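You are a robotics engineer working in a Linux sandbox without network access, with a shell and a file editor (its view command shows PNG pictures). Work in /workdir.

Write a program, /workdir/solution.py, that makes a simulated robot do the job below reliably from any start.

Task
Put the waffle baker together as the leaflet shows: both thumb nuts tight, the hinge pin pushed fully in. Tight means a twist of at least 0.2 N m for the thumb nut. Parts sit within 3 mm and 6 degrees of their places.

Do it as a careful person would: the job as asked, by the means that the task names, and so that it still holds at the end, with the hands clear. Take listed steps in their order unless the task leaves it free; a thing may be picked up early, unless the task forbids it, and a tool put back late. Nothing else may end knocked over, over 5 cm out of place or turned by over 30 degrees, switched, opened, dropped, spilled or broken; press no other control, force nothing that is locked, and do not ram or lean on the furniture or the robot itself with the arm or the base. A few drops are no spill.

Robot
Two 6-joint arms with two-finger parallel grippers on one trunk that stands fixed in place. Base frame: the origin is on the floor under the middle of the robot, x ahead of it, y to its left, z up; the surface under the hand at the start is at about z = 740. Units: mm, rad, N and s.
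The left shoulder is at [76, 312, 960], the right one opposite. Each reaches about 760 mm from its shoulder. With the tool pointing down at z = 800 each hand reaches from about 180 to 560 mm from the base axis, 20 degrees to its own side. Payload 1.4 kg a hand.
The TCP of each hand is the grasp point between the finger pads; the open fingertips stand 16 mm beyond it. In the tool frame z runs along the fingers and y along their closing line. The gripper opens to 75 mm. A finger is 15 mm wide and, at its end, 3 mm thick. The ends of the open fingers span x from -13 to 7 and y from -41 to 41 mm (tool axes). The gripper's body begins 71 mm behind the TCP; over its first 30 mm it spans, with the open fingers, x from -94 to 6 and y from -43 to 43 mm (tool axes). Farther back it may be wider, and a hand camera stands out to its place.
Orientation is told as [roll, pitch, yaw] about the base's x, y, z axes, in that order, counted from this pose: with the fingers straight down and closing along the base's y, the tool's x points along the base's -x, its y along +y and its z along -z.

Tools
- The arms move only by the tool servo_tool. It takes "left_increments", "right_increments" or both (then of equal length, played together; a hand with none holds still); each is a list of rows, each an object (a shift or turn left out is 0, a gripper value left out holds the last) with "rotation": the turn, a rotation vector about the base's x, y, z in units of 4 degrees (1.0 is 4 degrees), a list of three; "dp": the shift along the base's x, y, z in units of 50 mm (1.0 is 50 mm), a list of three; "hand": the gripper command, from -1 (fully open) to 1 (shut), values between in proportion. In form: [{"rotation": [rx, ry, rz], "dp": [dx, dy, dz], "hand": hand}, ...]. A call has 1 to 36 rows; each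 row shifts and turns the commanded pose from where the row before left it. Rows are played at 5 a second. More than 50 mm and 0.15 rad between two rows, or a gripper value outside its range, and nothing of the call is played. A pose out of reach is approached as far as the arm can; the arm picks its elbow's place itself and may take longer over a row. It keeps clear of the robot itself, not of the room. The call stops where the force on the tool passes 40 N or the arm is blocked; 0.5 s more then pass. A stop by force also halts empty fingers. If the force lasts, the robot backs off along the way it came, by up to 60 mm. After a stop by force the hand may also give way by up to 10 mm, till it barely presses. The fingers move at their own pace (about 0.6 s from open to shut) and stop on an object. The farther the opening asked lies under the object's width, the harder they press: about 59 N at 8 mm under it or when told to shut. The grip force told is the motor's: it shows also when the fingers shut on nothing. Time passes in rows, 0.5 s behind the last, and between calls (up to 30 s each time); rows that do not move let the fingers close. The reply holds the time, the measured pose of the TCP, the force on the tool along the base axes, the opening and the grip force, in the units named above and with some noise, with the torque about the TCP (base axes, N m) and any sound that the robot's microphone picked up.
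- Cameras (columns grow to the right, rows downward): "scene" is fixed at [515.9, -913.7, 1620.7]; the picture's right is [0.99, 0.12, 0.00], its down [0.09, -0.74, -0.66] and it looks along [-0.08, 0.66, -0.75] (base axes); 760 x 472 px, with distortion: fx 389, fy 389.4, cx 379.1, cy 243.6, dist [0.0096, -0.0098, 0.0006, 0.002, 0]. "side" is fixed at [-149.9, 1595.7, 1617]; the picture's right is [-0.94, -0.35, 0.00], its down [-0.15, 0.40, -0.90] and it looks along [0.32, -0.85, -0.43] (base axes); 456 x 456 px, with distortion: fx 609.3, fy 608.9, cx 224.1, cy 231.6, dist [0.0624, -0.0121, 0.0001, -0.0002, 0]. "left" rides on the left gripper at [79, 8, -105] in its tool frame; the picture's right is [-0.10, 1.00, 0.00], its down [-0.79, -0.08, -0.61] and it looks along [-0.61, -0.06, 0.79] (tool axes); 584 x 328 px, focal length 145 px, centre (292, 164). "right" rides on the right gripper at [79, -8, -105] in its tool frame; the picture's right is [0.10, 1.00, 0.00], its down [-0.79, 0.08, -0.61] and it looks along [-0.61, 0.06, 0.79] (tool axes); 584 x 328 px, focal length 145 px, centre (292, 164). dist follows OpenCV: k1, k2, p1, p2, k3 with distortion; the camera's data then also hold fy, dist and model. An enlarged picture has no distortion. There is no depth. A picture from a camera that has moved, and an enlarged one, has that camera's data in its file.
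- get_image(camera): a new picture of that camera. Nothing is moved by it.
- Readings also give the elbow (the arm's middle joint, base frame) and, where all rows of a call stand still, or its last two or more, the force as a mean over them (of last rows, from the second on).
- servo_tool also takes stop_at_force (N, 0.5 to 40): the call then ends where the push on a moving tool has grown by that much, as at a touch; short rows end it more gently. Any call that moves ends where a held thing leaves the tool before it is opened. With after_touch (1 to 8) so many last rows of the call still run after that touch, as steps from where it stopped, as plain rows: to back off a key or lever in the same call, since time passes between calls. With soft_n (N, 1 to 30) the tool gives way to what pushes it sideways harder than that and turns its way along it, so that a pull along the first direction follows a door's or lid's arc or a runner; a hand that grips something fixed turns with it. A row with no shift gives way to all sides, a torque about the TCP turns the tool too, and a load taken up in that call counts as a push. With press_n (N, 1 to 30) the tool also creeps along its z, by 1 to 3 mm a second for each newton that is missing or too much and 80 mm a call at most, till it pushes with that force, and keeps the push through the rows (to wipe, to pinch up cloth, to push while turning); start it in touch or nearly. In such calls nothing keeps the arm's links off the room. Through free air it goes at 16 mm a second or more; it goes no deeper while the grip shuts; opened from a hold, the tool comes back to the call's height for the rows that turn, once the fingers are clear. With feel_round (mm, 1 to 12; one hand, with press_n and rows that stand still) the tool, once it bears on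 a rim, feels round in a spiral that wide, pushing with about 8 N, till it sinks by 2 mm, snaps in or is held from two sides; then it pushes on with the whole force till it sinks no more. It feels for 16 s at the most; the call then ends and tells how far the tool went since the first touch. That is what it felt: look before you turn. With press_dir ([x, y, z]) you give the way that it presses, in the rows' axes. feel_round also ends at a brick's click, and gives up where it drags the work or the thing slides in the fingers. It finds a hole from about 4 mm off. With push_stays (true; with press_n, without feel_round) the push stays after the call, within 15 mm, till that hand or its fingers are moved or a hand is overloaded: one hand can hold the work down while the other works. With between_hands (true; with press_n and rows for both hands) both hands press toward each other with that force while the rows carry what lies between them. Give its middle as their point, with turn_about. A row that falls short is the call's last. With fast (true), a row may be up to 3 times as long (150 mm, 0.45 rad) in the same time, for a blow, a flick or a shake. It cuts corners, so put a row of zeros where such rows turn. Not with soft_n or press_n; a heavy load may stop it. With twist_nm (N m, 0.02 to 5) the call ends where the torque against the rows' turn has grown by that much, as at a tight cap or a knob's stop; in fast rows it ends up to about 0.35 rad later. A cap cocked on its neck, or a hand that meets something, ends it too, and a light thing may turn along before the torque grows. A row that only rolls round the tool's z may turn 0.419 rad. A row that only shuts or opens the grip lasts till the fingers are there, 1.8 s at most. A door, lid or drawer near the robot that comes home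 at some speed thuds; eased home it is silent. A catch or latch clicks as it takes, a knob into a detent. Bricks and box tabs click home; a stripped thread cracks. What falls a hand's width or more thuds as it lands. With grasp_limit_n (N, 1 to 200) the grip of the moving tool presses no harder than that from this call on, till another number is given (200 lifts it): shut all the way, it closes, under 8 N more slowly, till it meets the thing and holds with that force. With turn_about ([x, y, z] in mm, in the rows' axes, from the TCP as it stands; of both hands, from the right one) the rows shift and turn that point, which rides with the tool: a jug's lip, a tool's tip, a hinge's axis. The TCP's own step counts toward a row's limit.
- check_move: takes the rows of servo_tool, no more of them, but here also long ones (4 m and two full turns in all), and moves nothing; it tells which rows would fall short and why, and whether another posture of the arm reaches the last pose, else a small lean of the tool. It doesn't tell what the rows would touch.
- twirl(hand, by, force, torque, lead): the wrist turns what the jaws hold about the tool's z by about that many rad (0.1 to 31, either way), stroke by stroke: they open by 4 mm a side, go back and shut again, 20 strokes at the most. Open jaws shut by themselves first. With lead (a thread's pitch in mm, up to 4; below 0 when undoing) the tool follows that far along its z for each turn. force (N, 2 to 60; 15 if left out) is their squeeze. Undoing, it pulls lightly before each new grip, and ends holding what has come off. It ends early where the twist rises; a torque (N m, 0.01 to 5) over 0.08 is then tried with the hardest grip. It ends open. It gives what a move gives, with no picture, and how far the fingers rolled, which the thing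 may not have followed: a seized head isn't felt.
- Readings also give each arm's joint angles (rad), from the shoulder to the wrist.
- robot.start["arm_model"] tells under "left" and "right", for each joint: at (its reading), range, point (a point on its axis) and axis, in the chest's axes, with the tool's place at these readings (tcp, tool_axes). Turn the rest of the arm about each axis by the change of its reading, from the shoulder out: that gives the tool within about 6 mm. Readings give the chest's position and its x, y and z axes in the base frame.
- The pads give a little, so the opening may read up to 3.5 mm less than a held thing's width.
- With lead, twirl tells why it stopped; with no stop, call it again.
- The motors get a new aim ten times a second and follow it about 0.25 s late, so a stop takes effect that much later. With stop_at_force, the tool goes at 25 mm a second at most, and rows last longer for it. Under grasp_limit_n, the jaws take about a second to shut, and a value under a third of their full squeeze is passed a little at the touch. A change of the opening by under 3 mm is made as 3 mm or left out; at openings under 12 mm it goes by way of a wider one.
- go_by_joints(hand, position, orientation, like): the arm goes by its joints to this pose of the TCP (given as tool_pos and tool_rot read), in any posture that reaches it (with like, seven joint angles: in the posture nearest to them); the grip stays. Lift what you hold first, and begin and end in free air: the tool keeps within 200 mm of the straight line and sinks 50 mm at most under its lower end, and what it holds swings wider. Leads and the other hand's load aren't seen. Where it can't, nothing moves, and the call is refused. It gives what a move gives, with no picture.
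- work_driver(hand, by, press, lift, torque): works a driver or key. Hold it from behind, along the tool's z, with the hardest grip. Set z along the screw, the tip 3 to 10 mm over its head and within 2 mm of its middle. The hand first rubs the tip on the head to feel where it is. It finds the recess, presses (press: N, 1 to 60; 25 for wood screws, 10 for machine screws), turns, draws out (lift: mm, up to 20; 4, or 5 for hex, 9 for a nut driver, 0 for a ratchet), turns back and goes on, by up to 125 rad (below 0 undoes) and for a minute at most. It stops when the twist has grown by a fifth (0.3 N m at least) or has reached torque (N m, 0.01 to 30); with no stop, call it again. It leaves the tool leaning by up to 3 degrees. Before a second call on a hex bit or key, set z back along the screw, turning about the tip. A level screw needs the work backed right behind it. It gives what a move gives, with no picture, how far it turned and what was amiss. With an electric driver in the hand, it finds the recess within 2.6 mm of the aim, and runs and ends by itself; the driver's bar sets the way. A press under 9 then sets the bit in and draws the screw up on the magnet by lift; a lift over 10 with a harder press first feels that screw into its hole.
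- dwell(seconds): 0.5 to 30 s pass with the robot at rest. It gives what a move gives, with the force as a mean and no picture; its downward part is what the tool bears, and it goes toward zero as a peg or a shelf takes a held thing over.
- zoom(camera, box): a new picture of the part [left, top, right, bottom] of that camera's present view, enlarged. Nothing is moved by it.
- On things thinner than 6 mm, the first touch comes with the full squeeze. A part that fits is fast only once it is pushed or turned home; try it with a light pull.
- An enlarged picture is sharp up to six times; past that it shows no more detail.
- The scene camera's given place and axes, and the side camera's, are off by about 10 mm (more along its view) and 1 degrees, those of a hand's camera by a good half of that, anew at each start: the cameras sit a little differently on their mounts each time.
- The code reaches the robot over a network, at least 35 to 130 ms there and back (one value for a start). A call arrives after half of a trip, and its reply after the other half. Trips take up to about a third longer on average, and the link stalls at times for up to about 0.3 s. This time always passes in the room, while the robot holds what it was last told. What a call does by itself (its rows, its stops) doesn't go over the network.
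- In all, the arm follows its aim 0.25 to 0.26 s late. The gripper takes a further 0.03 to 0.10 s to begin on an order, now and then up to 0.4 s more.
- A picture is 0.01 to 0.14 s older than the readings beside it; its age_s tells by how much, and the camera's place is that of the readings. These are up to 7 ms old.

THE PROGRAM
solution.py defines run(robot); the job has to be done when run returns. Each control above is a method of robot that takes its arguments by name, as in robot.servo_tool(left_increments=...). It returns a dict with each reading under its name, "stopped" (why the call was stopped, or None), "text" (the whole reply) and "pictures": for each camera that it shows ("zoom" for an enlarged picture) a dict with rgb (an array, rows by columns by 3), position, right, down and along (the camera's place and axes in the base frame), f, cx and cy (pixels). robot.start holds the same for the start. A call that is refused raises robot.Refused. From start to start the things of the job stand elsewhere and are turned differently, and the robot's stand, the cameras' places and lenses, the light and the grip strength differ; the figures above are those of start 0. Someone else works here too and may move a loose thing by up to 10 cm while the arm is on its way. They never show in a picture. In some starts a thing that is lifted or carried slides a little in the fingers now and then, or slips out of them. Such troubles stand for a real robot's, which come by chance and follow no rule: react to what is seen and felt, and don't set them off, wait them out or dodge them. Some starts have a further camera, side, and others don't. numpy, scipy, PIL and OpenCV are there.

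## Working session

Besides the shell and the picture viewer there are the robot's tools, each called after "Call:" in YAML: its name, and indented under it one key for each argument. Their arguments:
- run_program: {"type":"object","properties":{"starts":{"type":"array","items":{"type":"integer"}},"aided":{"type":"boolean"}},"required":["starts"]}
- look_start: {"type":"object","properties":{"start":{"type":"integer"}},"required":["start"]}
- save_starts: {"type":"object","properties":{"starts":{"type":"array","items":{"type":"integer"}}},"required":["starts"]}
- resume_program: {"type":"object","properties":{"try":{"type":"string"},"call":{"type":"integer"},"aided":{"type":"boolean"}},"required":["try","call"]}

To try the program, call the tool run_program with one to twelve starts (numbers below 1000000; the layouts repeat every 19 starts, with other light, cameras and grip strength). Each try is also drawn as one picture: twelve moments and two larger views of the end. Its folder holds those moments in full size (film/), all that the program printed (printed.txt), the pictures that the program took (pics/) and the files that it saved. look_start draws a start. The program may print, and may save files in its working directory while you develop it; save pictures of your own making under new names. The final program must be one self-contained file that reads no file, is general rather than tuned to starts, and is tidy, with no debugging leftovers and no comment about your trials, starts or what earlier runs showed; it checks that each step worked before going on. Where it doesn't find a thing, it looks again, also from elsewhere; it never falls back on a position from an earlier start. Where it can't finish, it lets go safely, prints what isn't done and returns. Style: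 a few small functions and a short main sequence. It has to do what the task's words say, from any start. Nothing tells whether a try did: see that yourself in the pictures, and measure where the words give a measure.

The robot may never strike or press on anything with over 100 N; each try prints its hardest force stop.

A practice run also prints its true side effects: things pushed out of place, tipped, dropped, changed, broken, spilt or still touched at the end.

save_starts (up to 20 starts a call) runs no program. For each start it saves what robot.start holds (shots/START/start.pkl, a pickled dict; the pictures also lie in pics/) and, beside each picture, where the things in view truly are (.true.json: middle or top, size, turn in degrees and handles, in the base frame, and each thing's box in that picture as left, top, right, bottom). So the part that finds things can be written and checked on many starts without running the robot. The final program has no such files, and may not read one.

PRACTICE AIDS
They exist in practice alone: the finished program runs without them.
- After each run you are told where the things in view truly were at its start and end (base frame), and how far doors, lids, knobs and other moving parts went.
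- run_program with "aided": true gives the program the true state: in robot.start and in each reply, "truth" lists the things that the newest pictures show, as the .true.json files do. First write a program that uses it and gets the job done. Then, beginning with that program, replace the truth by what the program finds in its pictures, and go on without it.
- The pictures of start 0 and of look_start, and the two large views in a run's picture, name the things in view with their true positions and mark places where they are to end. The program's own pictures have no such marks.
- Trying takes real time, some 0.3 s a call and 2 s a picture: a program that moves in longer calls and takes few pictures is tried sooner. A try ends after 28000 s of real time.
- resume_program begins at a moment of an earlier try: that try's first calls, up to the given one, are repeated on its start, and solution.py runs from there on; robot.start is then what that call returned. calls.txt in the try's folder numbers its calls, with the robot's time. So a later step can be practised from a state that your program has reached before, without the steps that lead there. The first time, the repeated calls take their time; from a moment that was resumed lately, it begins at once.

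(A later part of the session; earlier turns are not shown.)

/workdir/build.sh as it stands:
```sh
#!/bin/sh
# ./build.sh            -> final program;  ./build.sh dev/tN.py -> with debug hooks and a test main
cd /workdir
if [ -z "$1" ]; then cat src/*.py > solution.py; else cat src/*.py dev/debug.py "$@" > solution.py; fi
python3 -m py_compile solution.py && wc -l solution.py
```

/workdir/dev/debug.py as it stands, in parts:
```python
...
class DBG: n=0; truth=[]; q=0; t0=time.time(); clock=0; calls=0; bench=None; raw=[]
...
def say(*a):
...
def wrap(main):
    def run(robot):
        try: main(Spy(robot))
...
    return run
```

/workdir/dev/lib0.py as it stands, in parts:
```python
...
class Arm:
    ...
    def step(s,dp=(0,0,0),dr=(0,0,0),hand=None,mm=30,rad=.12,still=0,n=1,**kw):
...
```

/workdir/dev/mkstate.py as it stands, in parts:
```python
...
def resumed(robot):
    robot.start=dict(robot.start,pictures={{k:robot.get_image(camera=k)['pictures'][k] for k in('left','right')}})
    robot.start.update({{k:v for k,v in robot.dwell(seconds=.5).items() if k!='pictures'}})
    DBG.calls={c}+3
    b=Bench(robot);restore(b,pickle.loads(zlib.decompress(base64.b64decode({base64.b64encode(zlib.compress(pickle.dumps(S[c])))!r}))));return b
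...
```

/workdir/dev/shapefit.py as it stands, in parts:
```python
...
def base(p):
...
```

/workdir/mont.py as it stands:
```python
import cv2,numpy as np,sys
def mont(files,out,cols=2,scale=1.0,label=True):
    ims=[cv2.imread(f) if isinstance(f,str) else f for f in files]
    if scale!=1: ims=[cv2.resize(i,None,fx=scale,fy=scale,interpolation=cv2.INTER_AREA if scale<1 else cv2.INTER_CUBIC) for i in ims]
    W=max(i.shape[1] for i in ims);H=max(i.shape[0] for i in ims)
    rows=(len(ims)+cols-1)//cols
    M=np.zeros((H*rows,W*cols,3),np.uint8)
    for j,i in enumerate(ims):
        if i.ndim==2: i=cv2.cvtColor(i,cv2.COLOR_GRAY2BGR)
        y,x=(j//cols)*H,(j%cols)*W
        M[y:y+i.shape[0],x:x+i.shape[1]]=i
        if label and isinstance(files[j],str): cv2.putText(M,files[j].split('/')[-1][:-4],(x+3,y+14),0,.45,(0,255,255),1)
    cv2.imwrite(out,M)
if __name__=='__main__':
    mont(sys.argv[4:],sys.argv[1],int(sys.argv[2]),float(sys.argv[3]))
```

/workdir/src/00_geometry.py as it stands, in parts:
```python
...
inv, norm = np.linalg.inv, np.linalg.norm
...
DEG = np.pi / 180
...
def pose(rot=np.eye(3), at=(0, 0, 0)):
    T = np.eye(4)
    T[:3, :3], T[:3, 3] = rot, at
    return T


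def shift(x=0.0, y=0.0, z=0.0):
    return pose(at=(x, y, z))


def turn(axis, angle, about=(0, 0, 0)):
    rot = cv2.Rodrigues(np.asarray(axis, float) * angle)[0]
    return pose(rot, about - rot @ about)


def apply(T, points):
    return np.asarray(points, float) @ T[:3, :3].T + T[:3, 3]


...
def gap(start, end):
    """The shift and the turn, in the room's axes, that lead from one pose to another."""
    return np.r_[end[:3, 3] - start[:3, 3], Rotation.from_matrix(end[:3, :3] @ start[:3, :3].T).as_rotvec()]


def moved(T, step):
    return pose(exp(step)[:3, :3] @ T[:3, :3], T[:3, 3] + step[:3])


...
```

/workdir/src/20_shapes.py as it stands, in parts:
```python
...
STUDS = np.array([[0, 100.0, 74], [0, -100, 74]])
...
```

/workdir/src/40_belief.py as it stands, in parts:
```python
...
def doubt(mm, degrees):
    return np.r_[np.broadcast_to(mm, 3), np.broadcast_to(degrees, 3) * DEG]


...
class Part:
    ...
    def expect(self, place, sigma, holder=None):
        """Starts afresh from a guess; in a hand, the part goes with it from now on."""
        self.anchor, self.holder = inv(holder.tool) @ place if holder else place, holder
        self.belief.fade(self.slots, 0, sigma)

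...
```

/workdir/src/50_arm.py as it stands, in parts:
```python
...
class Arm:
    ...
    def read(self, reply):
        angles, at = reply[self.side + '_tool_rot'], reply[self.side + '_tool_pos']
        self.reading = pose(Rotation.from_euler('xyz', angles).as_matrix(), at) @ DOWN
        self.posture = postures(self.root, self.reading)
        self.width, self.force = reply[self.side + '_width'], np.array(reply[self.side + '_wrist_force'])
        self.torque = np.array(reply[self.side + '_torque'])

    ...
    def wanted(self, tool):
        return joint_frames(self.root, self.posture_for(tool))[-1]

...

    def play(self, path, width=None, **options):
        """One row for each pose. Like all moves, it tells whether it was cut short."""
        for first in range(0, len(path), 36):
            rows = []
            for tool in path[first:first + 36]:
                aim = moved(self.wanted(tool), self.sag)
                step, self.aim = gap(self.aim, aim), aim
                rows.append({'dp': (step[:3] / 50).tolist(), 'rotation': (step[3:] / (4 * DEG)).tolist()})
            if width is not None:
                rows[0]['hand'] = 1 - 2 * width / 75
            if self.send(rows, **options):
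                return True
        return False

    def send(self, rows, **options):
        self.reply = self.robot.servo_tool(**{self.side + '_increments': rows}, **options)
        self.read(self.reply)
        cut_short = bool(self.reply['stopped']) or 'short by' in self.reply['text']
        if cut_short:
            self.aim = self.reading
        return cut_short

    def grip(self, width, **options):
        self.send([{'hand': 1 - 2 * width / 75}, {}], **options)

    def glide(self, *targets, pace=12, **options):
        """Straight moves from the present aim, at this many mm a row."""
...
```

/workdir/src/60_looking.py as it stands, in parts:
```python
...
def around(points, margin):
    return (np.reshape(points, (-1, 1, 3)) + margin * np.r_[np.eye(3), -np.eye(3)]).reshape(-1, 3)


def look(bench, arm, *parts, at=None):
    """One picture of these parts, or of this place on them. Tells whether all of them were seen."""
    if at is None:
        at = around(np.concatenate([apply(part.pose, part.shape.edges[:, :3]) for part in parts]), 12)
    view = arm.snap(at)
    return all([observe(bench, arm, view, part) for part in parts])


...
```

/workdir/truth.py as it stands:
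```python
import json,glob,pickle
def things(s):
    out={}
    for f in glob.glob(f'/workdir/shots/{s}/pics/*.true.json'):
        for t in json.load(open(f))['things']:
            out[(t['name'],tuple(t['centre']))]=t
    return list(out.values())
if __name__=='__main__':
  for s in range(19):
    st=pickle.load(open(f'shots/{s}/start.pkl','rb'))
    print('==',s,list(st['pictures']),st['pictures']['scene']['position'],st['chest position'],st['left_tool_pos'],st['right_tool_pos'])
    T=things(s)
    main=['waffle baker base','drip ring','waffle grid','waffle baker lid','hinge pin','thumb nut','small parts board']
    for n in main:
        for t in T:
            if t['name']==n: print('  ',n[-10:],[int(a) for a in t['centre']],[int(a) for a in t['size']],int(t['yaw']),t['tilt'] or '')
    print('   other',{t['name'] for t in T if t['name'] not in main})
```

```bash
cd /workdir && cat src/60_looking.py src/70_planning.py src/75_finding.py; cat dev/t3.py dev/t5.py dev/debug.py
```

```text
# ---------------------------------------------------------------- looking for the parts

SMALL = ('nut', 'pin')


def resting(x, y, yaw, name):
    """The pose of a part that lies on the table."""
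    place = shift(x, y, TABLE) @ turn(Z, yaw)
    return place @ shift(z=9.5) @ turn(Y, 5 * DEG) if name == 'pin' else place


def slide(view, camera, part, places, reach):
    """Slides the part over the table round each of the places. Gives where it matches best for each, the best first."""
    step, blur = (2.5, 1.5) if part.name in SMALL else (4, 3)
    shifts, found = np.array(list(itertools.product(*[np.arange(-reach, reach + 1, step)] * 2, [0]))), []
    for place in places:
        guess, own = inv(camera) @ place, shifts @ place[:3, :3]
        points, normals = view.edges(part.shape, guess)
        if view.shows(part.shape, guess) > 0.6:
            some = slice(None, None, len(points) // 160 + 1)
            merit = view.agreement(guess, points[some], normals[some], np.c_[own, 0 * own], blur)
            merit = merit + 0.6 * view.contrast(part.shape, guess, own)
            found.append((merit.max(), shift(*shifts[merit.argmax()]) @ place))
    return [place for _, place in sorted(found, key=lambda entry: -entry[0])]


def distinct(places, count):
    kept = []
    for place in places:
        if len(kept) < count and all(norm(apply(place, 40 * X) - apply(other, 40 * X)) > 20 for other in kept):
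            kept.append(place)
    return kept


def candidates(view, camera, part, cells, others=()):
    """Where in these cells of the table the part may lie: (quality, pose), the best first."""
    yaws, found = np.arange(0, 360, 360 if part.name in ('nut', 'ring') else 6) * DEG, []
    peaks = slide(view, camera, part, [resting(*cell, yaw, part.name) for cell in cells
                                       for yaw in yaws[::10 if part.name == 'pin' else 60]], 30)
    for other in others:
        peaks = [peak for peak in peaks if other.shape.distance(apply(inv(other.pose), [*peak[:2, 3], TABLE + 10])) > 2]
    for peak in distinct([shift(*peak[:3, 3]) for peak in peaks], 4):
        for place in distinct(slide(view, camera, part, [resting(*peak[:2, 3], yaw, part.name) for yaw in yaws], 16), 2):
            quality, seen, _ = fit(view, part.shape, inv(camera) @ place, np.diag(doubt((5, 5, 10), 4) ** 2))
            whole = view.shows(part.shape, seen) > (0.95 if part.name in SMALL else 0.6)
            if whole and view.contrast(part.shape, seen, np.zeros((1, 3))) > 0.15:
                found.append((quality, resting(*place[:2, 3], heading(camera @ seen), part.name)))
    return sorted(found, key=lambda entry: -entry[0])


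class Bench:
    """The robot's arms and the parts, as far as they are known."""

    def __init__(self, robot):
        self.belief = Belief()
        self.left, self.right = self.arms = [Arm(robot, self.belief, side) for side in ('left', 'right')]
        shapes = [('base', base_shape()), ('ring', ring_shape()), ('grid', grid_shape()), ('lid', lid_shape()),
                  ('pin', pin_shape()), ('nut', nut_shape()), ('nut', nut_shape())]
        self.parts = [Part(self.belief, *entry) for entry in shapes]
        self.base, self.ring, self.grid, self.lid, self.pin, *self.nuts = self.parts
        self.fingers = Part(self.belief, 'fingers', None)

    def others(self, *parts):
        return [part for part in self.parts if part.anchor is not None and part not in parts]


def observe(bench, arm, view, part):
    """Fits a part in a picture, near where it is thought to be, and learns from it. Tells whether it is there."""
    def in_camera():
        return inv(arm.camera) @ part.pose

    others = [(other.shape, inv(arm.camera) @ other.pose) for other in bench.others(part)]
    quality, place, left = fit(view, part.shape, in_camera(), bench.belief.spread(in_camera), others)
    if quality > SEEN:
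        bench.belief.learn(in_camera, place, left)
    return quality > SEEN


def around(points, margin):
    return (np.reshape(points, (-1, 1, 3)) + margin * np.r_[np.eye(3), -np.eye(3)]).reshape(-1, 3)


def look(bench, arm, *parts, at=None):
    """One picture of these parts, or of this place on them. Tells whether all of them were seen."""
    if at is None:
        at = around(np.concatenate([apply(part.pose, part.shape.edges[:, :3]) for part in parts]), 12)
    view = arm.snap(at)
    return all([observe(bench, arm, view, part) for part in parts])


def calibrate(bench, arm):
    """The outline of the fingers tells where the camera sits on the hand."""
    bench.fingers.expect(arm.tool, doubt(0.7, 0.7), arm)
    for width in (75, 35):
        arm.grip(width)
        bench.fingers.shape = finger_shape(arm.width)
        view = arm.snap(around(apply(arm.tool, bench.fingers.shape.edges[:, :3]), 4), masked=False)
        observe(bench, arm, view, bench.fingers)


# ---------------------------------------------------------------- planning moves and grasps

def hand_spheres(width):
    """Points with radii that cover the fingers, the gripper's body, the wrist and the camera."""
    rows = [np.linspace([*corners[a], 0], [*corners[b], 0], 6) for corners in fingers(width)
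            for a, b in ((0, 1), (1, 2), (3, 4), (4, 5), (3, 6), (0, 9), (5, 8), (4, 9))]
    rows += [np.linspace([x, -50, -75, 18], [x, 50, -75, 18], 6) for x in (-10, -44, -78)]
    rows += [np.linspace([-44, 0, -115, 42], [-44, 0, -230, 42], 4), np.linspace([10, 0, -135, 14], [88, 0, -116, 24], 4)]
    return np.concatenate(rows)


def body_shape():
    """The slab that the arms stand on."""
    shape = Shape()
    shape.box((-80, -455, 805), (178, 455, 885))
    for y in (-300, 300):
        shape.rod((60, y, 885), 140, 65)
    return shape


def clearance(bench, points, skip=()):
    """How far points are from the robot's body, the known parts, and the leaflet that stands behind the baker."""
    distances = [body_shape().distance(points)]
    distances += [part.shape.distance(apply(inv(part.pose), points)) for part in bench.others(*skip) if not part.holder]
    if bench.base.anchor is not None:
        x, y, z = np.moveaxis(apply(inv(bench.base.pose), points), -1, 0)
        distances.append(np.max([0.94 * (136 - x) + 0.34 * z, abs(y) - 245, z - 275], 0))
    return np.min(distances, 0)


def hand_clearance(bench, tools, spheres, skip=()):
    """For each pose of the tool, how far the spheres stay from things, and how far above the table."""
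    points = spheres[:, :3] @ np.swapaxes(tools[..., :3, :3], -1, -2) + tools[..., None, :3, 3]
    return (clearance(bench, points, skip) - spheres[:, 3]).min(-1), (points[..., 2] - spheres[:, 3]).min(-1) - TABLE


def travel(bench, arm, target, width=None):
    """Up, across as low as is safe, and down to a pose in free air."""
    spheres, start = hand_spheres(max(arm.width, width or 0)), arm.tool
    for part in bench.others():
        if part.holder is arm:
            points = apply(inv(start) @ part.pose, part.shape.edges[::5, :3])
            spheres = np.r_[spheres, np.c_[points, abs(part.shape.edges[::5, 9])]]
    for height in min(start[2, 3], target[2, 3]) + np.arange(0, 260, 10):
        ends = [arm.posture_for(shift(z=max(height - end[2, 3], 0)) @ end) for end in (start, target)]
        free, above = hand_clearance(bench, arm.sweep(*ends, fineness=2), spheres)
        if free.min() > 15 and above.min() > 65:
            break
    stops = [arm.posture_for(start), *ends, arm.posture_for(target)]
    if arm.glide(*np.concatenate([arm.sweep(a, b)[1:] for a, b in zip(stops, stops[1:])]), pace=34, width=width):
        raise Trouble(f'the {arm.side} hand has met something')
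    arm.settle(target, within=2)


def park(bench, arm):
    travel(bench, arm, shift(300, 430 * arm.sign, 1000) @ turn(Z, 0.5 * arm.sign) @ turn(Y, -0.2) @ DOWN)


def vantage(bench, arm, spot, distance, swerve=0):
    """A pose from which the camera sees the spot beside the fingers, from as steeply above as the arm allows."""
    facing = np.arctan2(*(spot - arm.root)[1::-1]) + swerve * DEG
    tools = np.array([shift(*spot) @ turn(Z, facing) @ turn(Y, -lean * DEG) @ DOWN @ shift(0.2 * distance - 79, 0, 105 - distance)
                      for lean in sorted(range(-30, 70, 5), key=abs)])
    ease = np.minimum(joint_room(postures(arm.root, tools)) / 0.2, hand_clearance(bench, tools, hand_spheres(40))[0] / 25)
    return tools[np.minimum(ease, 1).argmax()]


PAD = np.array([(x, 0, z) for x in range(-60, 8) for z in range(-20, 17) if z < 23.5 + 1.1 * x and z < 15.3 + 0.11 * x])


def pinch(lean, depth):
    """The tool, closing along y and leaning toward x, with the origin between its pads and its tips this far below."""
    tool = turn(Y, -lean * DEG) @ DOWN
    pad = apply(tool, PAD)
    level = pad[:, 2].min() + depth
    return shift(-pad[abs(pad[:, 2] - level) < 1.5, 0].mean(), 0, -level) @ tool


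def spins(step, axis=Z):
    return np.array([turn(axis, degrees * DEG) for degrees in range(0, 360, step)])


class Grasps:
    """The ways to hold a part: poses of the tool in its frame, how thick it is there, and how wide to open."""

    def __init__(self, places, leans, depth, thickness, opening, best_lean=0):
        pinches = [pinch(lean, depth) for lean in leans]
        self.tools = np.array([place @ tool for place in places for tool in pinches])
        self.costs = np.tile(abs(np.subtract(leans, best_lean)) / 200, len(places))
        self.thickness, self.opening = thickness, opening


GRASPS = {
    'ring': Grasps([spin @ shift(0, 85.5, 14) @ flip for spin in spins(15) for flip in spins(180)], range(0, 41, 10), 8, 3, 22),
    'grid': Grasps([spin @ shift(x, 0, 12.5) for spin in spins(90) for x in (-12, 12)], range(0, 51, 10), 3, 3.4, 10),
    'lid': Grasps([shift(6, 0, 54) @ flip for flip in spins(180)], range(0, 41, 5), 10, 18.5, 44),
    'nut': Grasps([spin @ shift(z=13) for spin in spins(15)], range(-40, 51, 5), 9, 26, 46),
    'pin': Grasps([shift(-1) @ flip for flip in spins(180)], range(-40, 51, 5), 6.5, 17, 31),
}


def ease(bench, arm, tools, part, width):
    """How easily the arm takes each of these poses, coming from above: up to 1, and below 0 where it can't."""
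    room = np.minimum(*(joint_room(postures(arm.root, shift(z=up) @ tools) - arm.errors) for up in (0, 50)))
    result = np.minimum((room - 0.03) / 0.3, 1)
    if (result > 0).any():
        free, above = hand_clearance(bench, tools[result > 0], hand_spheres(width), [part])
        result[result > 0] = np.min([result[result > 0], np.interp(free, [0, 2, 12], [-0.1, 0.8, 1]), above + 1], 0)
    return result


def best_move(bench, arm, part, source, goals):
    """The best way to take the part from a pose to one of the goals: (merit, grasp, goal)."""
    grasps = GRASPS[part.name]
    taking = ease(bench, arm, source @ grasps.tools, part, grasps.opening)
    usable = np.argsort(grasps.costs - taking)[:max((taking > 0).sum(), 1)]
    giving = ease(bench, arm, goals[:, None] @ grasps.tools[usable], part, grasps.thickness + 10)
    merit = np.minimum(taking[usable], giving) + 0.05 * (taking[usable] + giving) - grasps.costs[usable]
    merit -= 2 * (np.minimum(taking[usable], giving) <= 0)
    goal, grasp = np.unravel_index(merit.argmax(), merit.shape)
    return merit.max(), grasps.tools[usable[grasp]], goals[goal]


# ---------------------------------------------------------------- finding, taking and putting down

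def on_table(name):
    """How closely a lying part keeps to its guess. The small parts may lie on the board, or against it."""
    return {'nut': doubt((6, 6, 6), 0.5), 'pin': doubt(6, (0.5, 10, 8))}.get(name, doubt((10, 10, 0.3), (0.2, 0.2, 4)))


def spot_parts(bench, arm, spot, distance, parts, swerve=0):
    """Looks at the table round a spot, and notes which of the parts lie there."""
    travel(bench, arm, vantage(bench, arm, np.array(spot, float), distance, swerve), width=0)
    reach = 0.45 * distance
    cells = spot + np.array(list(itertools.product(*[np.arange(-300, 301, 60)] * 2, [0])))
    cells = cells[norm(cells - spot, axis=1) < reach + 30]
    view = arm.snap(spot + hoop(0.8 * reach, 0))
    for part in bench.others(*parts):
        if not part.holder and part.name not in SMALL and view.shows(part.shape, inv(arm.camera) @ part.pose) > 0.4:
            observe(bench, arm, view, part)
    for part in parts:
        part.anchor = None
        taken = bench.others(part)
        for quality, place in candidates(view, arm.camera, part, cells[:, :2], taken)[:1]:
            part.expect(place, on_table(part.name))
            if quality < 0.33 or not observe(bench, arm, view, part):
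                part.anchor = None


def confirm(bench, arm, part, swerve=0):
    """Looks again, straight at the place where the part was last seen."""
    distance = {'base': 440, 'nut': 230, 'pin': 230}.get(part.name, 360)
    spot_parts(bench, arm, np.r_[part.pose[:2, 3], TABLE], distance, [part], swerve)
    return part.anchor is not None


def survey(bench, arm, parts, swerve=0):
    """Looks over this arm's half of the table until the parts are found."""
    for x, y in ((530, 30), (500, 260), (520, 500), (300, 500), (290, 300), (320, 100), (640, 200), (640, 420), (420, 400), (430, 620)):
        missing = [part for part in parts if part.anchor is None]
        if missing:
            spot_parts(bench, arm, (x, y * arm.sign, TABLE), 440, missing, swerve)
            for part in missing:
                if part.anchor is not None:
                    confirm(bench, arm, part, swerve + 25)

def take(bench, arm, part, grasp):
    g=GRASPS[part.name]
    travel(bench, arm, shift(z=40) @ part.pose @ grasp, g.opening)
    part.loosen(on_table(part.name)*0.3);look(bench,arm,part)
    arm.settle(shift(z=22) @ part.pose @ grasp);look(bench,arm,part)
    arm.settle(shift(z=20) @ part.pose @ grasp)
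    arm.glide(part.pose @ grasp,pace=5,stop_at_force=20);say('down',gap(arm.tool,part.pose@grasp)*[1,1,1,57,57,57],arm.force,arm.sag)
    arm.glide(part.pose @ grasp,pace=5);say('down',gap(arm.tool,part.pose@grasp)*[1,1,1,57,57,57],arm.force)
    arm.grip(0);say('width',arm.width,arm.force,arm.reply[arm.side+'_grasp_force'])
    part.expect(part.pose,doubt(2,3),arm);arm.unsettle(1)
    up=shift(z=30)@arm.tool;arm.glide(up);say('lifted',gap(arm.tool,up)*[1,1,1,57,57,57],arm.force,arm.width)
    look(bench,arm,part);say('in hand',e6(inv(part.pose)@arm.tool@inv(grasp)))
def main(robot):
    b=Bench(robot)
    for arm in b.arms: park(b,arm);calibrate(b,arm)
    survey(b,b.right,[b.base,b.lid,b.grid]);park(b,b.right)
    survey(b,b.left,[b.ring,*b.nuts,b.pin])
    for arm in b.arms: say(arm.errors/DEG,b.belief.mean[arm.lens])
    for arm,part,z,sp,hs in((b.left,b.ring,22,15,(60,34,20,8,1)),(b.right,b.grid,50,180,(45,27,26,20,10,1))):
        m,grasp,goal=best_move(b,arm,part,part.pose,b.base.pose@shift(z=z)@spins(sp));say('plan',m,e6(grasp@DOWN));goal=inv(b.base.pose)@goal
        take(b,arm,part,grasp)
        aim=lambda h: shift(z=h)@b.base.pose@goal@inv(part.pose)@arm.tool
        travel(b,arm,aim(hs[0]))
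        for h in hs:
            if h>24: arm.settle(aim(h))
            else: arm.glide(aim(h),pace=4,stop_at_force=20)
            say('h',h,arm.force,arm.width,gap(arm.tool,aim(h))*[1,1,1,57,57,57])
            part.loosen(doubt(.5,1));look(b,arm,part,b.base)
        arm.grip(GRASPS[part.name].thickness+10);part.expect(part.pose,doubt(2,2));arm.glide(shift(z=60)@arm.tool);look(b,arm,b.base,part)
        park(b,arm)
run=wrap(main)

def take(bench, arm, part, grasp):
    g=GRASPS[part.name]
    travel(bench, arm, shift(z=40) @ part.pose @ grasp, g.opening)
    part.loosen(on_table(part.name)*0.3);look(bench,arm,part)
    arm.settle(shift(z=22) @ part.pose @ grasp);look(bench,arm,part)
    arm.settle(shift(z=20) @ part.pose @ grasp)
    arm.glide(part.pose @ grasp,pace=5,stop_at_force=20);say('down',gap(arm.tool,part.pose@grasp)*[1,1,1,57,57,57],arm.force,arm.sag)
    arm.glide(part.pose @ grasp,pace=5);say('down',gap(arm.tool,part.pose@grasp)*[1,1,1,57,57,57],arm.force)
    arm.grip(0);say('width',arm.width,arm.force,arm.reply[arm.side+'_grasp_force'])
    part.expect(part.pose,doubt(2,3),arm);arm.unsettle(1)
    up=shift(z=30)@arm.tool;arm.glide(up);say('lifted',gap(arm.tool,up)*[1,1,1,57,57,57],arm.force,arm.width)
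    look(bench,arm,part);say('in hand',e6(inv(part.pose)@arm.tool@inv(grasp)))
def main(robot):
    b=resumed(robot);arm=b.right
    for lean in(-15,0,20,40):
        at=lambda h: b.base.pose@shift(-120,-80,22+h)@turn(Z,.4)@pinch(lean,0)
        travel(b,arm,at(25),10);look(b,arm,b.base,b.grid);arm.settle(at(6));look(b,arm,b.base,b.grid);o=[]
        for h in(4,2,0,-2,-4):
            arm.glide(at(h));o.append(np.r_[h,gap(at(0),arm.tool)[2],arm.force[2]])
        look(b,arm,b.base,b.grid)
        say('TOUCH',lean,*o,gap(at(0),arm.tool)*[1,1,1,57,57,57]);arm.glide(at(30))
    park(b,arm)
    arm=b.left;part=b.nuts[0]
    m,grasp,goal=best_move(b,arm,part,part.pose,b.base.pose@shift(*STUDS[0])@spins(15));say('plan',m,e6(grasp@DOWN));goal=inv(b.base.pose)@goal
    take(b,arm,part,grasp)
    aim=lambda h,a=0: b.base.pose@goal@shift(z=h)@turn(Z,a*DEG)@inv(part.pose)@arm.tool
    travel(b,arm,aim(15));look(b,arm,b.base,b.grid)
    for h in(8,3,3):
        arm.settle(aim(h));part.loosen(doubt(.3,1));look(b,arm,part,b.base,b.grid,at=around(apply(b.base.pose,STUDS[0]),28))
    for h in(-1,-4):
        arm.glide(aim(h),pace=2);say('h',h,arm.force,arm.width,gap(arm.tool,aim(h))*[1,1,1,57,57,57]);look(b,arm,part,at=around(apply(b.base.pose,STUDS[0]),28))
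    hold=inv(part.pose)@arm.tool
    at=lambda h,a: b.base.pose@goal@shift(z=h)@turn(Z,a*DEG)@hold
    say('room',[(a,round(float(joint_room(postures(arm.root,at(0,a)))),2)) for a in range(-120,121,20)])
    level=lambda: (inv(b.base.pose@goal)@arm.tool@inv(hold))[2,3]
    arc=lambda h,a0,a1: [at(h,a) for a in np.linspace(a0,a1,int(abs(a1-a0)/7)+2)[1:]]
    a0=0
    for k in range(8):
        arm.glide(*arc(level()-2,a0,-45),pace=35);say('stroke',k,level(),arm.force,arm.torque*100,arm.width)
        h=level();part.expect(arm.tool@inv(hold),doubt(1.5,3));arm.glide(at(h,-45));arm.grip(38)
        look(b,arm,part,at=around(apply(b.base.pose,STUDS[0]),28));say([t for t in DBG.truth if 'nut' in t['name']])
        arm.glide(*arc(h,-45,45),pace=35);arm.grip(0);a0=45
    arm.grip(38)
run=wrap(main)


# ================================================================ development hooks (not in the final program)
import pickle, time, traceback, os
np.set_printoptions(precision=1, suppress=True, linewidth=200)
NAMES={'waffle baker base':'base','drip ring':'ring','waffle grid':'grid','waffle baker lid':'lid','hinge pin':'pin','thumb nut':'nut'}
MIDDLE=dict(base=(-16,0,44.5),ring=(0,0,10),grid=(0,0,9),lid=(16,0,30.5),pin=(28,0,0),nut=(0,0,9.5),fingers=(0,0,0))
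class DBG: n=0; truth=[]; q=0; t0=time.time(); clock=0; calls=0; bench=None; raw=[]
import re
LOG=open('log.txt','w')
def say(*a):
    t=' '.join(f'{x:.2f}' if isinstance(x,float) else str(x) for x in a);t=re.sub(r'-?0\.(?=[ \]])','0',re.sub(r' +',' ',t).replace('[ ','[')).replace(' ]',']');t=re.sub(r'(\d)\.(?=[ \]])',r'\1',t)
    LOG.write(f'c{DBG.calls} {t}\n');LOG.flush()
_print=print
def print(*a): say('PRINT',*a);_print(*a)
class Spy:
    def __init__(s,r): s.r=r;s.start=r.start;s.Refused=r.Refused
    def __getattr__(s,k):
        def f(**kw):
            if DBG.bench and k=='servo_tool': keep()
            r=getattr(s.r,k)(**kw);DBG.calls+=1
            if k in('zoom','get_image'): DBG.truth=r.get('truth') or []
            DBG.clock=r.get('clock',DBG.clock)
            if r.get('stopped'): say('STOP',r['stopped'][:150])
            if 'short by' in r['text']: say('SHORT',[l for l in r['text'].split('\n') if 'short by' in l])
            for key in r:
                if 'sound' in key or 'hear' in key: say('SOUND',key,r[key])
            return r
        return f
STATES={}
def keep():
    b=DBG.bench
    STATES[DBG.calls]=dict(mean=b.belief.mean.copy(),cov=b.belief.cov.astype('f8') if DBG.calls-1 not in STATES else STATES[DBG.calls-1]['cov'],parts=[(p.anchor,p.holder and p.holder.side) for p in b.parts],arms=[(a.aim,a.sag,a.mount,a.looked_from) for a in b.arms])
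def restore(b,st):
    b.belief.mean[:]=st['mean'];b.belief.cov[:]=st['cov']
    for p,(a,h) in zip(b.parts,st['parts']): p.anchor=a;p.holder=h and getattr(b,h)
    for a,v in zip(b.arms,st['arms']): a.aim,a.sag,a.mount,a.looked_from=v
_fit=fit
def fit(view,shape,guess,spread,others=()):
    r=_fit(view,shape,guess,spread,others);DBG.last=(r,guess,spread,others);return r
_snap=Arm.snap
def snap(self,*a,**k):
    v=_snap(self,*a,**k);DBG.n+=1;v.no=DBG.n;v.im=np.ascontiguousarray(v.rgb[:,:,::-1]).copy();cv2.imwrite(f'o{v.no:03d}.jpg',v.im);return v
Arm.snap=snap
def dots(view,shape,place,others,col):
    for p in view.pixels(apply(place,view.edges(shape,place,others)[0])): cv2.circle(view.im,tuple(np.round(p*16).astype(int)),16,col,-1,cv2.LINE_AA,4)
def e6(T): return np.r_[T[:3,3],Rotation.from_matrix(T[:3,:3]).as_euler('xyz',degrees=True)]
_observe=observe
def observe(bench,arm,view,part,*a,**k):
    before=part.pose;ok=_observe(bench,arm,view,part,*a,**k);(q,T,left),g,sp,oth=DBG.last
    dots(view,part.shape,T,oth,((0,255,0) if not part.holder else (255,255,0)) if ok else (0,0,255));cv2.imwrite(f'o{view.no:03d}.jpg',view.im)
    m=apply(part.pose,MIDDLE[part.name]);tr=[t for t in DBG.truth if NAMES.get(t['name'])==part.name];txt=''
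    if tr:
        t=min(tr,key=lambda t:norm(t['centre']-m));txt=f"err {m-t['centre']} tilt {t['tilt']}"
    rel=inv(bench.base.pose)@part.pose if part.name not in('base','fingers') and bench.base.anchor is not None else part.pose
    say(f"o{view.no} {arm.side[0]} {part.name}{'*' if part.holder else ''} q{q:.2f} n{len(view.edges(part.shape,T,oth)[0])} inn",log(inv(g)@T)*[1,1,1,57,57,57],'at',e6(rel),txt)
    return ok
_Bench=Bench.__init__
def binit(self,robot): _Bench(self,robot);DBG.bench=self
Bench.__init__=binit
def wrap(main):
    def run(robot):
        try: main(Spy(robot))
        except Exception: say(traceback.format_exc());_print('EXC',traceback.format_exc()[-150:])
        keep();pickle.dump(STATES,open('states.pkl','wb'));say('cpu',round(time.process_time()),'real',round(time.time()-DBG.t0),'pics',DBG.n,'clock',DBG.clock)
    return run
```

```bash
cd /workdir && cat dev/mkstate.py dev/load.py dev/pinplan.py; ls runs | tail -20; tail -40 runs/013_start5/log.txt; python3 truth.py | head -60
```

```text
import pickle,sys,base64,zlib
S=pickle.load(open(f'/workdir/runs/{sys.argv[1]}/states.pkl','rb'));c=int(sys.argv[2])
open('/workdir/dev/state.py','w').write(f"""
import base64,zlib
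def resumed(robot):
    robot.start=dict(robot.start,pictures={{k:robot.get_image(camera=k)['pictures'][k] for k in('left','right')}})
    robot.start.update({{k:v for k,v in robot.dwell(seconds=.5).items() if k!='pictures'}})
    DBG.calls={c}+3
    b=Bench(robot);restore(b,pickle.loads(zlib.decompress(base64.b64decode({base64.b64encode(zlib.compress(pickle.dumps(S[c])))!r}))));return b
""")
import glob,sys,pickle,time
sys.path.insert(0,'/workdir');sys.path.insert(0,'/workdir/dev')
for _f in sorted(glob.glob('/workdir/src/*.py')): exec(compile(open(_f).read(),_f,'exec'))
from mont import mont
from truth import things
np.set_printoptions(precision=2,suppress=True,linewidth=170)
def camT(pic):
    U,_,Vt=np.linalg.svd(np.c_[pic['right'],pic['down'],pic['along']]);return pose(U@Vt,pic['position'])
def draw(view,shape,place,others=(),img=None,col=(0,255,0)):
    P,n=view.edges(shape,place,others)
    im=np.ascontiguousarray(view.rgb[:,:,::-1]) if img is None else img
    for p in view.pixels(apply(place,P)): cv2.circle(im,tuple(np.round(p*16).astype(int)),14,col,-1,cv2.LINE_AA,4)
    return im
def shapefit(build,par,views,places,args=None,fixed=(),spreads=None,guesses=None,reaches=(5,4,3,3,2.5,2,2,2),lam=.3,per=1):
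    """joint fit of shape parameters and poses; `per` consecutive views share a pose"""
    par=dict(par);keys=[k for k in par if k not in fixed];places=[places[i//per*per] for i in range(len(places))];K=len(keys)
    for R in reaches:
        H=np.eye(K)*lam;b=np.zeros(K);back=[];res=[]
        for i0 in range(0,len(views),per):
            T=places[i0];S=inv(spreads[i0]) if spreads else np.diag([.01]*3+[30]*3);t=log(inv(guesses[i0])@T) if guesses else np.zeros(6)
            A=S.copy();B=0;g=-S@t
            for i in range(i0,i0+per):
                v=views[i];a=(args[i],) if args else ()
                sh=build(par,*a);eye=inv(T)[:3,3];Pall=sh.outline(eye)[0];P,n=v.edges(sh,T)
                idx=[np.flatnonzero((Pall==p).all(1))[0] for p in P]
                d,ok=v.offsets(v.pixels(apply(T,P)),n,R);J=v.leverage(T,P,n)
                Jp=np.array([((build({**par,k:par[k]+.01},*a).outline(eye)[0][idx]-P)*J[:,:3]).sum(1)/.01 for k in keys]).T
                w=ok/(1+(d/(R*.6))**2)**2;res+=list(d[ok])
                A+=J.T@(J*w[:,None]);B=B+J.T@(Jp*w[:,None]);g=g+J.T@(w*d);H+=Jp.T@(Jp*w[:,None]);b+=Jp.T@(w*d)
            A=inv(A);H-=B.T@A@B;b-=B.T@A@g;back+=[(A,B,g)]*per
        x=np.linalg.solve(H,b)
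        for k,e in zip(keys,x): par[k]+=e
        places=[T@exp(A@(g-B@x)) for T,(A,B,g) in zip(places,back)]
    print({k:round(float(v),2) for k,v in par.items()},'res',np.median(np.abs(res)).round(2),'sd',np.sqrt(np.diag(inv(H))))
    return par,places
import sys,pickle;sys.path.insert(0,'/workdir')
exec(open('/workdir/src/00_geometry.py').read()+open('/workdir/src/10_kinematics.py').read())
from truth import things
np.set_printoptions(precision=3,suppress=True,linewidth=170)
s=pickle.load(open('/workdir/shots/0/start.pkl','rb'))
for side,sg in(('left',1),('right',-1)):
    T=pose(Rotation.from_euler('xyz',s[side+'_tool_rot']).as_matrix(),s[side+'_tool_pos'])@DOWN
    root=np.array([60,300*sg,960.]);u=postures(root,T);print(u,s[side+'_joint angles'],gap(T,joint_frames(root,u)[-1]))
u=np.array([.3,.5,1.2,.4,.7,-1.]);print(postures(root,joint_frames(root,u)[-1]))
def hand(w):
    P=[]
    def seg(a,b,n,r=0): P.extend(np.c_[np.linspace(a,b,n),np.full(n,r)])
    for k in(-1,1):
        for a,b in(((7,0,16),(7,2,-60)),((7,3,16),(5,9,-9)),((5,9,-9),(3,28,-46)),((-5,0,13),(-45,2,-36)),((-5,3,13),(-45,18,-36)),((-45,2,-36),(-94,4,-55)),((-45,18,-36),(-94,28,-55)),((3,28,-46),(-94,28,-62)),((7,0,16),(-5,0,13))):
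            seg([a[0],k*(a[1]+w/2),a[2]],[b[0],k*(b[1]+w/2),b[2]],6)
        for z in(-71,-101): seg([-94,43*k,z],[6,43*k,z],6)
    for x in(-94,6): seg([x,-43,-71],[x,43,-71],5)
    seg([-44,0,-110],[-44,0,-240],5,38);seg([-10,0,-140],[88,0,-116],4,8);seg([88,-8,-116],[88,-8,-116],1,20)
    return np.array(P)
def box(P,lo,hi):
    d=np.maximum(np.array(lo)-P,P-np.array(hi));return norm(np.maximum(d,0),axis=-1)+np.minimum(d.max(-1),0)
def cyl(P,c,r,h):
    d=np.stack([norm(P[...,:2]-c,axis=-1)-r,P[...,2]-h],-1);return norm(np.maximum(d,0),axis=-1)+np.minimum(d.max(-1),0)
def clear(P):
    return np.min([box(P,[-150,-118,0],[118,118,22]),cyl(P,[0,0],75,86),cyl(P,[0,0],60,96),box(P,[-40,-9,60],[49,9,124]),cyl(P,[0,100],14,80),cyl(P,[0,-100],14,80),box(P,[89,-27,0],[110,34,89]),(138-P[...,0])*.94+P[...,2]*.34],0)
H=hand(17)
for lay in range(19):
    t=[a for a in things(lay) if a['name']=='waffle baker base'][0]
    B=pose(at=[*t['centre'][:2],740])@turn(Z,(t['yaw']+90)*DEG)@shift(16)
    rows=[]
    for al in range(0,91,10):
        ok=[]
        for ps in range(-30,121,5):
            c=99;jr=9
            for d in(30,65):
                G=shift(97,-27-13-d,78.3)@turn(Y,-ps*DEG)@turn(Z,np.pi/2)@turn(Y,-al*DEG)@DOWN@shift(z=-7)
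                c=min(c,(clear(apply(G,H[:,:3]))-H[:,3]).min());jr=min(jr,joint_room(postures(root,B@G)))
            if c>4 and jr>.05: ok.append(ps)
        rows.append(f'{al}:{ok[0]}..{ok[-1]}' if ok else f'{al}:-')
    print(lay,' '.join(rows))
006_start2
007_start10
007_start12
007_start2
008_start11
009_start0
009_start11
009_start12
009_start15
009_start16
009_start17
009_start2
009_start3
009_start5
009_start9
010_start11
010_start4
011_start5
012_start5
013_start5
c202 o17 l nut* q0.46 n33 inn [0 -0.1 0 0 0 0] at [-0.5 99.5 81.3 0.1 0.1 14.8] err [-2.4 1.4 3] tilt 1
c202 o17 l base q0.35 n33 inn [1.2 -0.1 1.2 -0.1 -0.2 0] at [521.6 -150.4 740 0.1 0 -6.6] err [-1.3 -0.6 0.5] tilt 0
c202 o17 l grid q0.42 n143 inn [-0.1 0.1 0.1 0 0 0] at [-0.3 0.3 50.3 0 0.2 0.3] err [-1.6 -1.2 0.3] tilt 0
c207 o18 l nut* q0.48 n38 inn [0.1 0 0 0.2 0 0.1] at [1.4 99.3 78.8 0.2 0.1 15.2] err [-2.6 2.9 0.4] tilt 1
c207 o18 l base q0.38 n33 inn [0.1 1.2 -1.1 0.1 0.1 0.1] at [521.6 -150.4 740 0.1 0 -6.6] err [-1.3 -0.6 0.5] tilt 0
c207 o18 l grid q0.42 n152 inn [0 0 0 0 0 0] at [-0.3 0.3 50.3 0 0.2 0.3] err [-1.7 -1.2 0.3] tilt 0
c212 o19 l nut* q0.48 n40 inn [-0.1 0 0 0 0 0.1] at [0 99.2 76.7 -0.2 -0.2 14.9] err [-3 1.1 2.3] tilt 1
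c212 o19 l base q0.49 n27 inn [0.2 -1.1 1.2 -0.2 -0.1 -0.1] at [521.6 -150.4 740 0.1 0 -6.6] err [-1.3 -0.7 0.5] tilt 0
c212 o19 l grid q0.38 n149 inn [0 0 -0.1 0 0 0] at [-0.3 0.3 50.3 0 0.2 0.3] err [-1.6 -1.2 0.3] tilt 0
c213 h -1 [6.8 -4.7 0.6] 24.90 [-1.4 0.8 -1.8 0.3 0.6 0.1]
c214 o20 l nut* q0.45 n40 inn [0 0 0 0 0 0] at [1.5 98.7 75.2 -0.4 -0.4 15] err [-3.5 1.3 1.8] tilt 0
c215 h -4 [5.9 -3.2 2] 24.90 [-1.7 1 -4.5 0.4 0.8 0]
c216 o21 l nut* q0.48 n40 inn [0 0 0 0 0 0] at [2.1 98.7 74.8 -0.6 -0.6 15] err [-3.1 1.3 0.4] tilt 0
c216 room [(-120, -1.57), (-100, -1.32), (-80, -1.0), (-60, -0.66), (-40, -0.36), (-20, 0.28), (0, 0.48), (20, 0.52), (40, 0.42), (60, 0.11), (80, -0.48), (100, -0.81), (120, -1.15)]
c216 Traceback (most recent call last):
 File "solution.py", line 966, in run
 try: main(Spy(robot))
 ~~~~^^^^^^^^^^^^
 File "solution.py", line 1016, in main
 arm.glide(*arc(level()-2,a0,-45),pace=35);say('stroke',k,level(),arm.force,arm.torque*100,arm.width)
 ~~~~~~~~~^^^^^^^^^^^^^^^^^^^^^^^^^^^^^^^^
 File "solution.py", line 625, in glide
 return self.play(path, **options)
 ~~~~~~~~~^^^^^^^^^^^^^^^^^
 File "solution.py", line 602, in play
 if self.send(rows, **options):
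 ~~~~~~~~~^^^^^^^^^^^^^^^^^
 File "solution.py", line 607, in send
 self.reply = self.robot.servo_tool(**{self.side + '_increments': rows}, **options)
 ~~~~~~~~~~~~~~~~~~~~~^^^^^^^^^^^^^^^^^^^^^^^^^^^^^^^^^^^^^^^^^^^^^^^^
 File "solution.py", line 924, in f
 r=getattr(s.r,k)(**kw);DBG.calls+=1
 ~~~~~~~~~~~~^^
Refused: row 6 steps farther than a row can; nothing moved

c216 cpu 4 real 123 pics 21 clock 236.50
== 0 ['scene', 'right', 'left', 'side'] [ 515.9 -913.7 1620.7] [-0.1, 0.0, 960.1] [243.1, 481.3, 990.9] [275.7, -439.3, 1013.4]
   baker base [512, -29, 784] [236, 268, 89] -96 
   drip ring [553, 239, 750] [174, 174, 20] 163 
   affle grid [515, -516, 749] [226, 140, 18] 127 
    baker lid [503, -263, 770] [150, 182, 61] -5 
   hinge pin [375, 512, 747] [78, 17, 17] -6 5
   thumb nut [311, 72, 749] [26, 26, 19] 34 
   thumb nut [339, 303, 757] [26, 26, 19] 85 
   arts board [364, 351, 748] [150, 100, 16] -88 
   other {'letter l tile', 'letter f tile', 'letter a tile'}
== 1 ['scene', 'right', 'left', 'side'] [  87.6 -221.2 1893.1] [0.2, 0.1, 959.9] [195.0, 522.6, 967.9] [303.2, -386.6, 961.6]
   baker base [562, 92, 784] [236, 268, 89] -84 
   drip ring [468, 320, 750] [174, 174, 20] -81 
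   affle grid [576, -355, 749] [226, 140, 18] 23 
    baker lid [521, -133, 770] [150, 182, 61] 91 
   hinge pin [534, 486, 747] [78, 17, 17] 115 5
   thumb nut [451, 492, 757] [26, 26, 19] -172 
   thumb nut [299, 570, 749] [26, 26, 19] 100 
   arts board [401, 502, 748] [150, 100, 16] -86 
   other {'letter l tile', 'letter f tile', 'letter h tile'}
== 2 ['scene', 'right', 'left', 'side'] [1247.   894.  1685.6] [-0.1, 0.0, 960.0] [323.2, 227.7, 967.7] [270.9, -39.6, 967.9]
   baker base [501, 76, 784] [236, 268, 89] -89 
   drip ring [471, 313, 750] [174, 174, 20] -89 
   affle grid [666, -379, 749] [226, 140, 18] 93 
    baker lid [547, -153, 770] [150, 182, 61] -93 
   hinge pin [430, 504, 755] [78, 17, 17] -82 5
   thumb nut [199, 314, 749] [26, 26, 19] -15 
   thumb nut [593, 228, 749] [26, 26, 19] -3 
   arts board [449, 503, 748] [150, 100, 16] -98 
   other set()
== 3 ['scene', 'right', 'left', 'side'] [ 124.5 -948.5 1734.1] [-0.0, 0.0, 960.0] [306.6, 249.5, 992.4] [289.2, -424.2, 967.7]
   baker base [536, 68, 784] [236, 268, 89] -80 
   drip ring [385, 305, 750] [174, 174, 20] -84 
   affle grid [495, -383, 749] [226, 140, 18] -177 
    baker lid [453, -169, 770] [150, 182, 61] -88 
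   hinge pin [502, 498, 747] [78, 17, 17] 22 45
   thumb nut [527, 240, 749] [26, 26, 19] 180 
   thumb nut [654, 265, 749] [26, 26, 19] 78 
   arts board [422, 516, 748] [150, 100, 16] -107 
   other {'letter m tile', 'letter f tile', 'tile holder', 'letter h tile', 'letter l tile', 'letter a tile'}
== 4 ['scene', 'right', 'left', 'side'] [-152.2 -741.7 1971.2] [-0.2, -0.1, 959.8] [361.1, 278.3, 968.2] [289.9, -419.3, 991.4]
   baker base [534, 9, 784] [236, 268, 89] -91 
   drip ring [386, 254, 750] [174, 174, 20] -8 
   affle grid [451, -433, 749] [226, 140, 18] -110 
    baker lid [415, -207, 770] [150, 182, 61] -91 
   hinge pin [430, 487, 747] [78, 17, 17] 96 5
   thumb nut [341, 506, 749] [26, 26, 19] 21 
   thumb nut [351, 383, 749] [26, 26, 19] -165 
   arts board [496, 492, 748] [150, 100, 16] -95 
   other {'letter l tile', 'letter f tile', 'letter a tile', 'letter h tile'}
== 5 ['scene', 'right', 'left', 'side'] [-311.3 -665.3 1981.5] [-0.1, 0.0, 959.8] [288.0, 420.6, 966.5] [288.1, -169.4, 994.3]
   baker base [507, -148, 784] [236, 268, 89] -97 
   drip ring [532, 79, 750] [174, 174, 20] -99 
   affle grid [363, -572, 749] [226, 140, 18] -169 
    baker lid [478, -359, 770] [150, 182, 61] -97 
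   hinge pin [601, 252, 747] [78, 17, 17] -92 5
   thumb nut [320, 114, 749] [26, 26, 19] 23 
   thumb nut [347, 181, 749] [26, 26, 19] 8 
   arts board [504, 290, 748] [150, 100, 16] -96 
   other set()Exception ignored on flushing sys.stdout:
BrokenPipeError: [Errno 32] Broken pipe
```

View /workdir/start0/pics/000_scene.png

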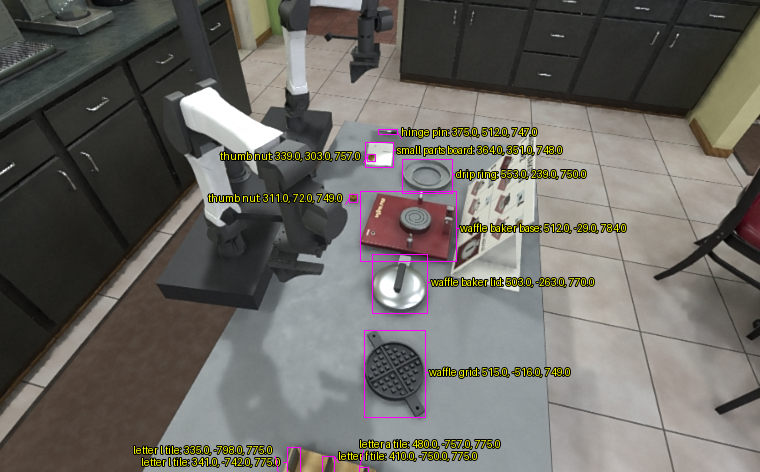

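```bash
cd /workdir && python3 - <<'E'
import re
s=open('src/50_arm.py').read()
old=s[s.index("    def play(self"):s.index("    def grip(self")]
new='''    def rows(self, path, width=None):
        """The rows that lead through these poses, or that stand still for the fingers where a width is given instead."""
        rows = []
        for tool in path:
            if np.isscalar(tool):
                rows += [{'hand': 1 - 2 * tool / 75}, {}]
                continue
            aim = moved(self.wanted(tool), self.sag)
            step, self.aim = gap(self.aim, aim), aim
            count = int(max(norm(step[:3]) / 45, norm(step[3:]) / 0.145)) + 1
            rows += [{'dp': (step[:3] / count / 50).tolist(), 'rotation': (step[3:] / count / (4 * DEG)).tolist()}] * count
        if width is not None:
            rows[0] = dict(rows[0], hand=1 - 2 * width / 75)
        return rows

    def play(self, path, width=None, **options):
        """Like all moves, it tells whether it was cut short."""
        rows = self.rows(path, width)
        for first in range(0, len(rows), 36):
            self.reply = self.robot.servo_tool(**{self.side + '_increments': rows[first:first + 36]}, **options)
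            self.read(self.reply)
            if self.reply['stopped'] or 'short by' in self.reply['text']:
                self.aim = self.reading
                return True
        return False

'''
s=s.replace(old,new).replace("self.send([{'hand': 1 - 2 * width / 75}, {}], **options)","self.play([width], **options)")
open('src/50_arm.py','w').write(s)
E
grep -n "c21[0-6]" runs/013_start5/log.txt | head -3; sed -n 205,220p runs/013_start5/calls.txt | cut -c1-150
cat > dev/t6.py <<'E'

def main(robot):
    b=resumed(robot);arm=b.left;part=b.nuts[0]
    goal=shift(*STUDS[0])@turn(Z,15*DEG)
    hold=inv(part.pose)@arm.tool
    at=lambda h,a: b.base.pose@goal@shift(z=h)@turn(Z,a*DEG)@hold
    level=lambda: (inv(b.base.pose@goal)@arm.tool@inv(hold))[2,3]
    arc=lambda h,a0,a1: [at(h,a) for a in np.linspace(a0,a1,int(abs(a1-a0)/7)+2)[1:]]
    a0=0
    for k in range(8):
        arm.glide(*arc(level()-3,a0,-20),pace=35);say('stroke',k,level(),arm.force,arm.torque*100,arm.width);say(arm.reply['text'][-300:])
        h=level();part.expect(arm.tool@inv(hold),doubt(1.5,3));arm.glide(at(h,-20));arm.grip(38)
        look(b,arm,part,at=around(apply(b.base.pose,STUDS[0]),28));say([t for t in DBG.truth if 'nut' in t['name']])
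        arm.glide(*arc(h,-20,55),pace=35);arm.grip(0);a0=55
    arm.grip(38)
run=wrap(main)
E
python3 dev/mkstate.py 013_start5 216 && ./build.sh dev/state.py dev/t6.py
```

```text
46:c212 o19 l nut* q0.48 n40 inn [-0.1 0 0 0 0 0.1] at [0 99.2 76.7 -0.2 -0.2 14.9] err [-3 1.1 2.3] tilt 1
47:c212 o19 l base q0.49 n27 inn [0.2 -1.1 1.2 -0.2 -0.1 -0.1] at [521.6 -150.4 740 0.1 0 -6.6] err [-1.3 -0.7 0.5] tilt 0
48:c212 o19 l grid q0.38 n149 inn [0 0 -0.1 0 0 0] at [-0.3 0.3 50.3 0 0.2 0.3] err [-1.6 -1.2 0.3] tilt 0
205 230.1 s servo_tool
206 230.9 s servo_tool
207 231.0 s zoom
208 231.9 s servo_tool
209 232.7 s servo_tool
210 233.4 s servo_tool
211 234.2 s servo_tool
212 234.3 s zoom
213 235.4 s servo_tool
214 235.5 s zoom
215 236.5 s servo_tool
216 236.6 s zoom
996 solution.py
```

Call:
resume_program:
  try: "013_start5"
  call: 216
  aided: true

```text
start 5: the program ran to its end; ended at 318 s after 52 calls; force stops 0; side effects: none; picture: runs/014_start5/film.png
truly, at the start (base frame, mm): waffle baker base middle [507.0, -148.0, 784.0], turned -97.0 degrees; drip ring middle [532.0, 79.0, 750.0], turned -99.0 degrees; waffle grid middle [363.0, -572.0, 749.0], turned -169.0 degrees; waffle baker lid middle [478.0, -359.0, 770.0], turned -97.0 degrees; hinge pin middle [601.0, 252.0, 747.0], turned -92.0 degrees; thumb nut middle [320.0, 114.0, 749.0], turned 23.0 degrees; thumb nut middle [347.0, 181.0, 749.0], turned 8.0 degrees; small parts board middle [504.0, 290.0, 748.0], turned -96.0 degrees
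truly, at the end (base frame, mm): waffle baker base middle [507.0, -148.0, 784.0], turned -97.0 degrees; drip ring middle [522.0, -150.0, 772.0], turned -113.0 degrees; waffle grid middle [523.0, -149.0, 799.0], turned -97.0 degrees; waffle baker lid middle [478.0, -359.0, 770.0], turned -97.0 degrees; hinge pin middle [601.0, 252.0, 747.0], turned -92.0 degrees; thumb nut middle [358.0, 131.0, 753.0], turned -20.0 degrees; thumb nut middle [347.0, 181.0, 749.0], turned 8.0 degrees; waffle baker leaflet middle [789.0, -173.0, 873.0], turned -101.0 degrees; small parts board middle [504.0, 290.0, 748.0], turned -96.0 degrees
```

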